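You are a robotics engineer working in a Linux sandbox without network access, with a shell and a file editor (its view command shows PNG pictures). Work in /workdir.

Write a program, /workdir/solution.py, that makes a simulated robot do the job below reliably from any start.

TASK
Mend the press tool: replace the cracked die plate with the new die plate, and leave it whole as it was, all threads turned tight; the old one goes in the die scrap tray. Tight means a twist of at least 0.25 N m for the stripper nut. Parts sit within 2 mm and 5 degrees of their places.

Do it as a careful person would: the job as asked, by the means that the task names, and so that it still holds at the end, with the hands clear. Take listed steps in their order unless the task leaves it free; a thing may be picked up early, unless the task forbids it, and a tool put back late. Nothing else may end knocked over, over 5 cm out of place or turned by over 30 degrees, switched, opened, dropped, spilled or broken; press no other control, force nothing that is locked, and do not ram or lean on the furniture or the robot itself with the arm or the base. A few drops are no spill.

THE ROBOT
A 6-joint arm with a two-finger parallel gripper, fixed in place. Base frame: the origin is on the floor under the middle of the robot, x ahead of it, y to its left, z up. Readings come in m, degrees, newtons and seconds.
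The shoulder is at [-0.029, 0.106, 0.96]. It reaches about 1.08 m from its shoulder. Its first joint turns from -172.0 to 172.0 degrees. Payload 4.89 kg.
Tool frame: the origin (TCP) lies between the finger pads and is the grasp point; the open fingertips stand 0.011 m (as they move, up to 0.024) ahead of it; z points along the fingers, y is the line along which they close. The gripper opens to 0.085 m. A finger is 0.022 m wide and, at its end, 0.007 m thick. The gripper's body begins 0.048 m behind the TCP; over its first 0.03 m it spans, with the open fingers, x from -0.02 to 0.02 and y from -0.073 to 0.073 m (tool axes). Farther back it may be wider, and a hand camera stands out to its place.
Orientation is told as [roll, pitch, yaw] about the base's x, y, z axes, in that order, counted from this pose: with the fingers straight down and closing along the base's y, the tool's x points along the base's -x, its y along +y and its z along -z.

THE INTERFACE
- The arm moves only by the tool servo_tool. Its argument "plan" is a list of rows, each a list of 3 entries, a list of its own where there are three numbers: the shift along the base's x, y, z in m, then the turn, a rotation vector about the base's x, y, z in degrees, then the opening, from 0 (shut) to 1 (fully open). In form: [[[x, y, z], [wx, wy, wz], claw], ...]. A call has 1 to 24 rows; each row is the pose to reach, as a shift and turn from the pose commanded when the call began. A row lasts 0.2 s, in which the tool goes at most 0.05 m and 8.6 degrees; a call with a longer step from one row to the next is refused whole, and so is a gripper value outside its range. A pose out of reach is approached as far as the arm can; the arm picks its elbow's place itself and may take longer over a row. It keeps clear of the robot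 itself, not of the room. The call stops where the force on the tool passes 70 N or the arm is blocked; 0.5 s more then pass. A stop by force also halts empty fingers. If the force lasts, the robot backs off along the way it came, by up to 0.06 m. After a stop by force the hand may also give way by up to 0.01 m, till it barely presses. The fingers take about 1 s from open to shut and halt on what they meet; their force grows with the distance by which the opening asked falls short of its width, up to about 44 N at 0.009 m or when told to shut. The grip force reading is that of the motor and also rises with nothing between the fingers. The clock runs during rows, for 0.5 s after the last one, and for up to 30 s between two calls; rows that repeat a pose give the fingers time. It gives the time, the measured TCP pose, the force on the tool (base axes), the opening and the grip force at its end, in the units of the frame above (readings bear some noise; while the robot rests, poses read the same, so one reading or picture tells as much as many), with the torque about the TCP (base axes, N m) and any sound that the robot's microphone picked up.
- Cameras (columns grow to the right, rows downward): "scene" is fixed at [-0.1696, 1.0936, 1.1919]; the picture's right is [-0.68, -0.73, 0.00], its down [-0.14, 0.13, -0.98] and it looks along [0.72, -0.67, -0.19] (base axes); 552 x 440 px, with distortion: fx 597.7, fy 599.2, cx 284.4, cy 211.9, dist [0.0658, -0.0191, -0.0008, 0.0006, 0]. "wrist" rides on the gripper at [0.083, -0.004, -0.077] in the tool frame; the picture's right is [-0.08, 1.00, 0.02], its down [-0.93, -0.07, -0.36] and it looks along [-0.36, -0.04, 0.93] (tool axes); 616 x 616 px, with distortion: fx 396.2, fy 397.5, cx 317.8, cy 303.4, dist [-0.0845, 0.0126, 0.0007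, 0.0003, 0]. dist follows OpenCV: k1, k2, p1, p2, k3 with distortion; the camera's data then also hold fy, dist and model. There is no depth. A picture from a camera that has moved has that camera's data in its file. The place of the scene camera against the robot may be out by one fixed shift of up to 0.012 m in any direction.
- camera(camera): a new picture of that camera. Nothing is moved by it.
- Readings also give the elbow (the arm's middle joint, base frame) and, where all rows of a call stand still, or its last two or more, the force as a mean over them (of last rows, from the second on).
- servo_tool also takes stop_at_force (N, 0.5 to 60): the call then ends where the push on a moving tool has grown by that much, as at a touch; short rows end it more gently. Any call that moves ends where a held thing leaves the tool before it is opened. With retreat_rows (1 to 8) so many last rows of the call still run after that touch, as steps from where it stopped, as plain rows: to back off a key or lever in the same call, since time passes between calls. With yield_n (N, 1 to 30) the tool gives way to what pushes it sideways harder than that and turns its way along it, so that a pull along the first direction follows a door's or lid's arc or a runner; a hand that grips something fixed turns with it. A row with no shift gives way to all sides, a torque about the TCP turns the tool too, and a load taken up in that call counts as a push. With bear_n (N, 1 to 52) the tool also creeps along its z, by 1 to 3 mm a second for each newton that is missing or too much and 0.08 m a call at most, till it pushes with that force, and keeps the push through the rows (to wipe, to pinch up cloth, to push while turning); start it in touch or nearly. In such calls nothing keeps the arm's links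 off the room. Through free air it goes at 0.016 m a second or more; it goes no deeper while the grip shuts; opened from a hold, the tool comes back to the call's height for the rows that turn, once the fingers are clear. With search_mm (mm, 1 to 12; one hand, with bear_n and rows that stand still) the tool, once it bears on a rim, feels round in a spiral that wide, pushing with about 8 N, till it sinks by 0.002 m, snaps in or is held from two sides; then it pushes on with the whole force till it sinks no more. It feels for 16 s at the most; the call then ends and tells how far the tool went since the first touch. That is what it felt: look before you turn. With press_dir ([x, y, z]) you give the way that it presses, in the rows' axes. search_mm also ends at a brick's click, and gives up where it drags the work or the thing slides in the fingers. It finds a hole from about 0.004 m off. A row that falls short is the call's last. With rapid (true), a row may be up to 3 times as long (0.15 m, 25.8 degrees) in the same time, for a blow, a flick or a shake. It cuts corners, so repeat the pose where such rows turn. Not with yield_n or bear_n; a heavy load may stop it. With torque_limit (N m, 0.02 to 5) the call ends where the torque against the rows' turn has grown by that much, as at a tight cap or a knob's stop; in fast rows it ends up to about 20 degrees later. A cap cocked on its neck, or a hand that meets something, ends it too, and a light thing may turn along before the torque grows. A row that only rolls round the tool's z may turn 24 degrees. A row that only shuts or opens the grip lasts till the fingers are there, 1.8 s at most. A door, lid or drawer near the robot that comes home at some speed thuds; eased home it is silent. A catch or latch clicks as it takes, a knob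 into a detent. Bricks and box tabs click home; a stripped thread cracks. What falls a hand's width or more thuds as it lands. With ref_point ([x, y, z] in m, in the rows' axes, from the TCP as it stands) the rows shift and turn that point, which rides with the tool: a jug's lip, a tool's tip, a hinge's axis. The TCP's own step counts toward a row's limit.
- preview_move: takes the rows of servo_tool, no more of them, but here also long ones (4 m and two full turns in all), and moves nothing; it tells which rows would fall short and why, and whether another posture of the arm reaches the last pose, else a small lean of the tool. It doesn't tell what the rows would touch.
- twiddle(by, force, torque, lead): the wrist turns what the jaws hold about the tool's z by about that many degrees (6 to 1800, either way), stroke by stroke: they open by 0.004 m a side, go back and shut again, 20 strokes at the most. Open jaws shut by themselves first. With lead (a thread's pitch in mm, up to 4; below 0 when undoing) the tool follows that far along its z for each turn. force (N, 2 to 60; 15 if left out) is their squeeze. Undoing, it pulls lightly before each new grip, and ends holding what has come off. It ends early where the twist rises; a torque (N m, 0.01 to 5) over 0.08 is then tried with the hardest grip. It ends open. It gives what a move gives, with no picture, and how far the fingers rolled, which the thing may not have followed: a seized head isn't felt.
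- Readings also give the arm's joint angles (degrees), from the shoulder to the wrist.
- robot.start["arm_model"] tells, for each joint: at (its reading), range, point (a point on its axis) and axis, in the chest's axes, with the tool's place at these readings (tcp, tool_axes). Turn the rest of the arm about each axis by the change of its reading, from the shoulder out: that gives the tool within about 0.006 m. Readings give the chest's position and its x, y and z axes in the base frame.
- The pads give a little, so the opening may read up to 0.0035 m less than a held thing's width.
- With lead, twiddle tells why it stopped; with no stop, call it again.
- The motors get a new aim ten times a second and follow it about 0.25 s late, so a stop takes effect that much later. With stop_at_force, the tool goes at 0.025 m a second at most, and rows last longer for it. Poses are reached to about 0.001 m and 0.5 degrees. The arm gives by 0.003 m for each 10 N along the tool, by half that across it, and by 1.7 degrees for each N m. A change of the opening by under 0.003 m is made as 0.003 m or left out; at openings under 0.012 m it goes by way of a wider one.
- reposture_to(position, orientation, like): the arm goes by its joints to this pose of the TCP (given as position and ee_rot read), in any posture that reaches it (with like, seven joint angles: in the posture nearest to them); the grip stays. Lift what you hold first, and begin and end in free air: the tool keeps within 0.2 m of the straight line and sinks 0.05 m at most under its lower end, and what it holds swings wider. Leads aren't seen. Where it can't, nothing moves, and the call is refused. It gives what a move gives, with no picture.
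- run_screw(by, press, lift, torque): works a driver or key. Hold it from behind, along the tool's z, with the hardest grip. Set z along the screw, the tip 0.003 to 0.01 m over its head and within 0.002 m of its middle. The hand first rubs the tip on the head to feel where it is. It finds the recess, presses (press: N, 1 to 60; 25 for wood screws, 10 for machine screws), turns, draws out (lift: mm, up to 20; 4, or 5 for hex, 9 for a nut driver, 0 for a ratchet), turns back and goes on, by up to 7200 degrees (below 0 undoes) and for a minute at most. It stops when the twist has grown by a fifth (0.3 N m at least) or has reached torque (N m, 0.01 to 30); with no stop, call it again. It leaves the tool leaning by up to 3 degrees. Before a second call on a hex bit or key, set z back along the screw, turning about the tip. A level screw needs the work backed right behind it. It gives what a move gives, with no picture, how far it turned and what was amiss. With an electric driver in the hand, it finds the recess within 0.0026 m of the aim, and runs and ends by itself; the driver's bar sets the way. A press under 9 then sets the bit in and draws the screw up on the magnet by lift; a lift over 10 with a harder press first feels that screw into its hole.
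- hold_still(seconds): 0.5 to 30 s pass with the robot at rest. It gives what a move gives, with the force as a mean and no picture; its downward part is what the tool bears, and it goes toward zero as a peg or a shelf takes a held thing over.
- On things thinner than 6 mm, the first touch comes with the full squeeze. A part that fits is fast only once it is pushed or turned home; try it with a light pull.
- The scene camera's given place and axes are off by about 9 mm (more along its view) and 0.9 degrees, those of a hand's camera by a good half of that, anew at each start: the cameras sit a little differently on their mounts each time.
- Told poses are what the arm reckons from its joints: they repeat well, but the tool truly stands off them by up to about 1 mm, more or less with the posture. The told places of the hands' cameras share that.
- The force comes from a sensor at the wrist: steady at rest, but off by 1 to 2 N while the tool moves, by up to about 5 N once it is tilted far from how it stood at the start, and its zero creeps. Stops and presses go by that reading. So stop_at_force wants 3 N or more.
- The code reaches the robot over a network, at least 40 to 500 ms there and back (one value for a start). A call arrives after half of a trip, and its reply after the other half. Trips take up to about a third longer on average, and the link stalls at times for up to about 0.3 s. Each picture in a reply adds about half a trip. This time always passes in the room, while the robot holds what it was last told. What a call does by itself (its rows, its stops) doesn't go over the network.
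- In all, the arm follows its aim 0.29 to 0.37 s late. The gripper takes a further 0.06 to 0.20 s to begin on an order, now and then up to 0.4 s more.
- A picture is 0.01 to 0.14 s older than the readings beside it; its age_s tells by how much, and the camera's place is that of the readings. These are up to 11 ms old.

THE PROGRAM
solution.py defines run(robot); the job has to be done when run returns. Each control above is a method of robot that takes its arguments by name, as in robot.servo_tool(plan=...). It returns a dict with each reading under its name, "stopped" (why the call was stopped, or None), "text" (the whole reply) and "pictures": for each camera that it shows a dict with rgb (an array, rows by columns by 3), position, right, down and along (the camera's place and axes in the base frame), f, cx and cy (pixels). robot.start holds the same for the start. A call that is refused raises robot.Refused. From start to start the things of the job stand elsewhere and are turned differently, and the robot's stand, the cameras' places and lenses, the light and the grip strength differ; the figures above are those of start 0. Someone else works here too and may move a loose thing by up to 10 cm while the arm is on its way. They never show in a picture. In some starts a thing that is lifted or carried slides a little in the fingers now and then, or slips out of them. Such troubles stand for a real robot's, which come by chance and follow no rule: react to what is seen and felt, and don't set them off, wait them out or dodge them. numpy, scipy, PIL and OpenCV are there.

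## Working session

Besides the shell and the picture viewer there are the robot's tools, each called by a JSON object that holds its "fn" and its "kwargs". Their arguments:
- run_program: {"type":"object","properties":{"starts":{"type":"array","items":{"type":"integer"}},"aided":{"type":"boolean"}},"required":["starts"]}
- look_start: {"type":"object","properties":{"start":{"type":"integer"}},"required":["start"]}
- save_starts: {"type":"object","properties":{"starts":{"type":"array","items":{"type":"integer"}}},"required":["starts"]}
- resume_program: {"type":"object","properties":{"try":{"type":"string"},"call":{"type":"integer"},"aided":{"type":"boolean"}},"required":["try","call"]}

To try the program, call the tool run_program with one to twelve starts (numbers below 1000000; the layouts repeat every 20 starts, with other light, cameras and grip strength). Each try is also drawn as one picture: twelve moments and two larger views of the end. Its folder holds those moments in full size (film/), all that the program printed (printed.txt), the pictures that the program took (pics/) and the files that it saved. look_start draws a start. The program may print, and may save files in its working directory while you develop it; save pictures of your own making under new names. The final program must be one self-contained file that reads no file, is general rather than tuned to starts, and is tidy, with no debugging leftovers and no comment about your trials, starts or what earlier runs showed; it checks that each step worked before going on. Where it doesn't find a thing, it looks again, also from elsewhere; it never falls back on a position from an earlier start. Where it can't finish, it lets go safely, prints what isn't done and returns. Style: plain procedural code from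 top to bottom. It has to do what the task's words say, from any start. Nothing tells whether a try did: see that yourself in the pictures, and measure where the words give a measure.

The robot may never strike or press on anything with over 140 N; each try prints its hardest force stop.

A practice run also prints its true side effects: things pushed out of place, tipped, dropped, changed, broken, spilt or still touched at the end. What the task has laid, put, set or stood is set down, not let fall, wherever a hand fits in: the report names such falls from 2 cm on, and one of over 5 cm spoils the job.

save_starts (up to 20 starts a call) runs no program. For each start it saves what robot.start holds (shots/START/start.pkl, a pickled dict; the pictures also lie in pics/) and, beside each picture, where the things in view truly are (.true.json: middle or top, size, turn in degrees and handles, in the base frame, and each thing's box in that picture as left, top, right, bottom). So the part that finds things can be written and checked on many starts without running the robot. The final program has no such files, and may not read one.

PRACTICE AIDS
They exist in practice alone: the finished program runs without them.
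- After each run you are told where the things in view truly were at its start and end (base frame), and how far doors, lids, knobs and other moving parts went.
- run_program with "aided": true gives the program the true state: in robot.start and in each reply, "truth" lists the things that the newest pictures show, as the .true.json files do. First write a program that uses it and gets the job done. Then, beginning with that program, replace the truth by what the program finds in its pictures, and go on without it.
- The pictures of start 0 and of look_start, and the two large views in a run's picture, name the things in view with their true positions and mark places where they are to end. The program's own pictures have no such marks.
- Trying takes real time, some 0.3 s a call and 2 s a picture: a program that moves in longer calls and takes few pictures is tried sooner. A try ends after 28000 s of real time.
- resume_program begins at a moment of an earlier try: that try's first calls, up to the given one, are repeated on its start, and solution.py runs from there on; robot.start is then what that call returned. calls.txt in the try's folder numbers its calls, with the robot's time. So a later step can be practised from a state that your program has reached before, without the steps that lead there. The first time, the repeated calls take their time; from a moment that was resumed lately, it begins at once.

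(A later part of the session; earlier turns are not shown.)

View /workdir/dev/m.png

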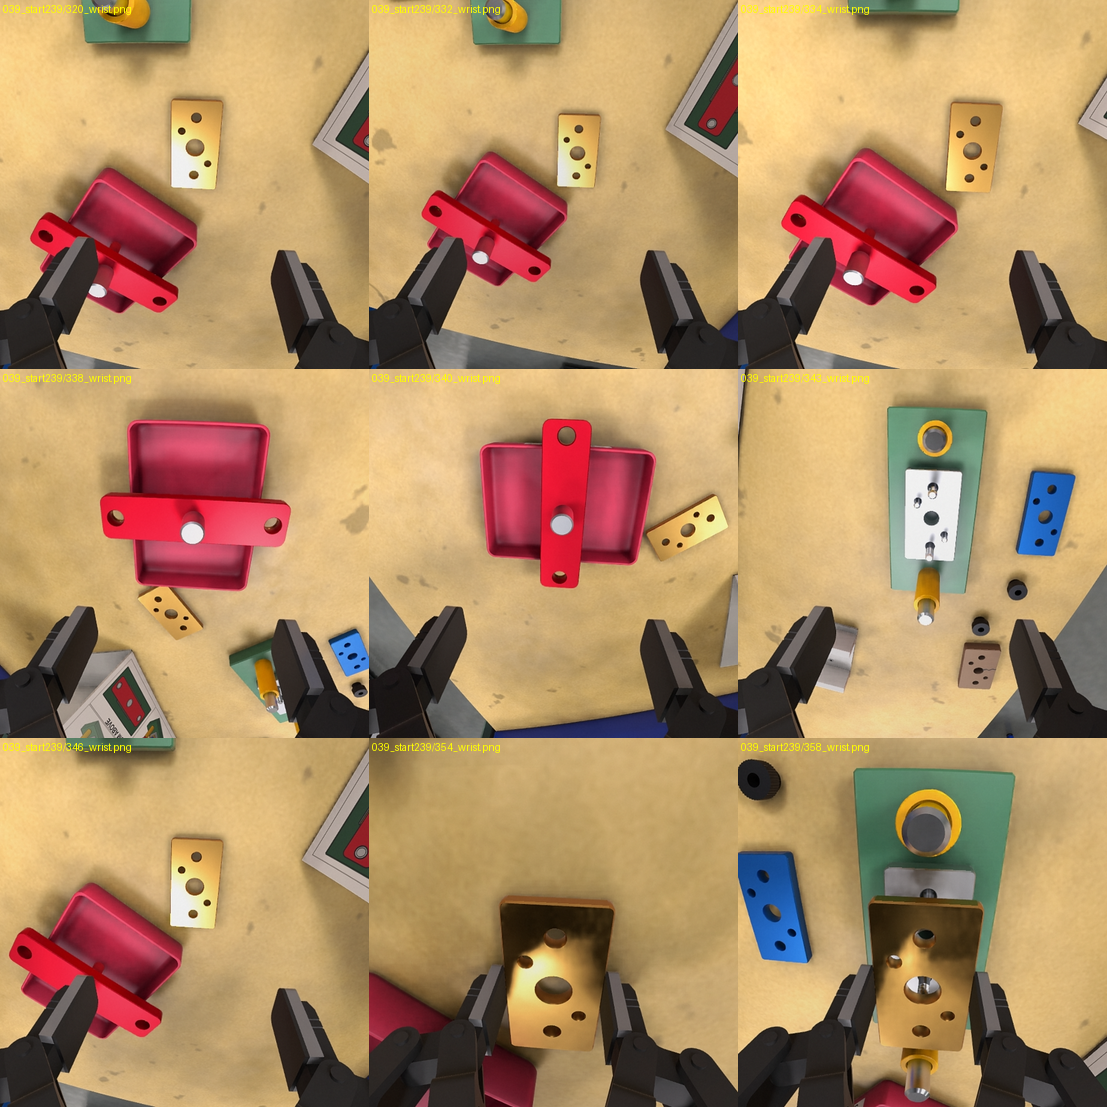

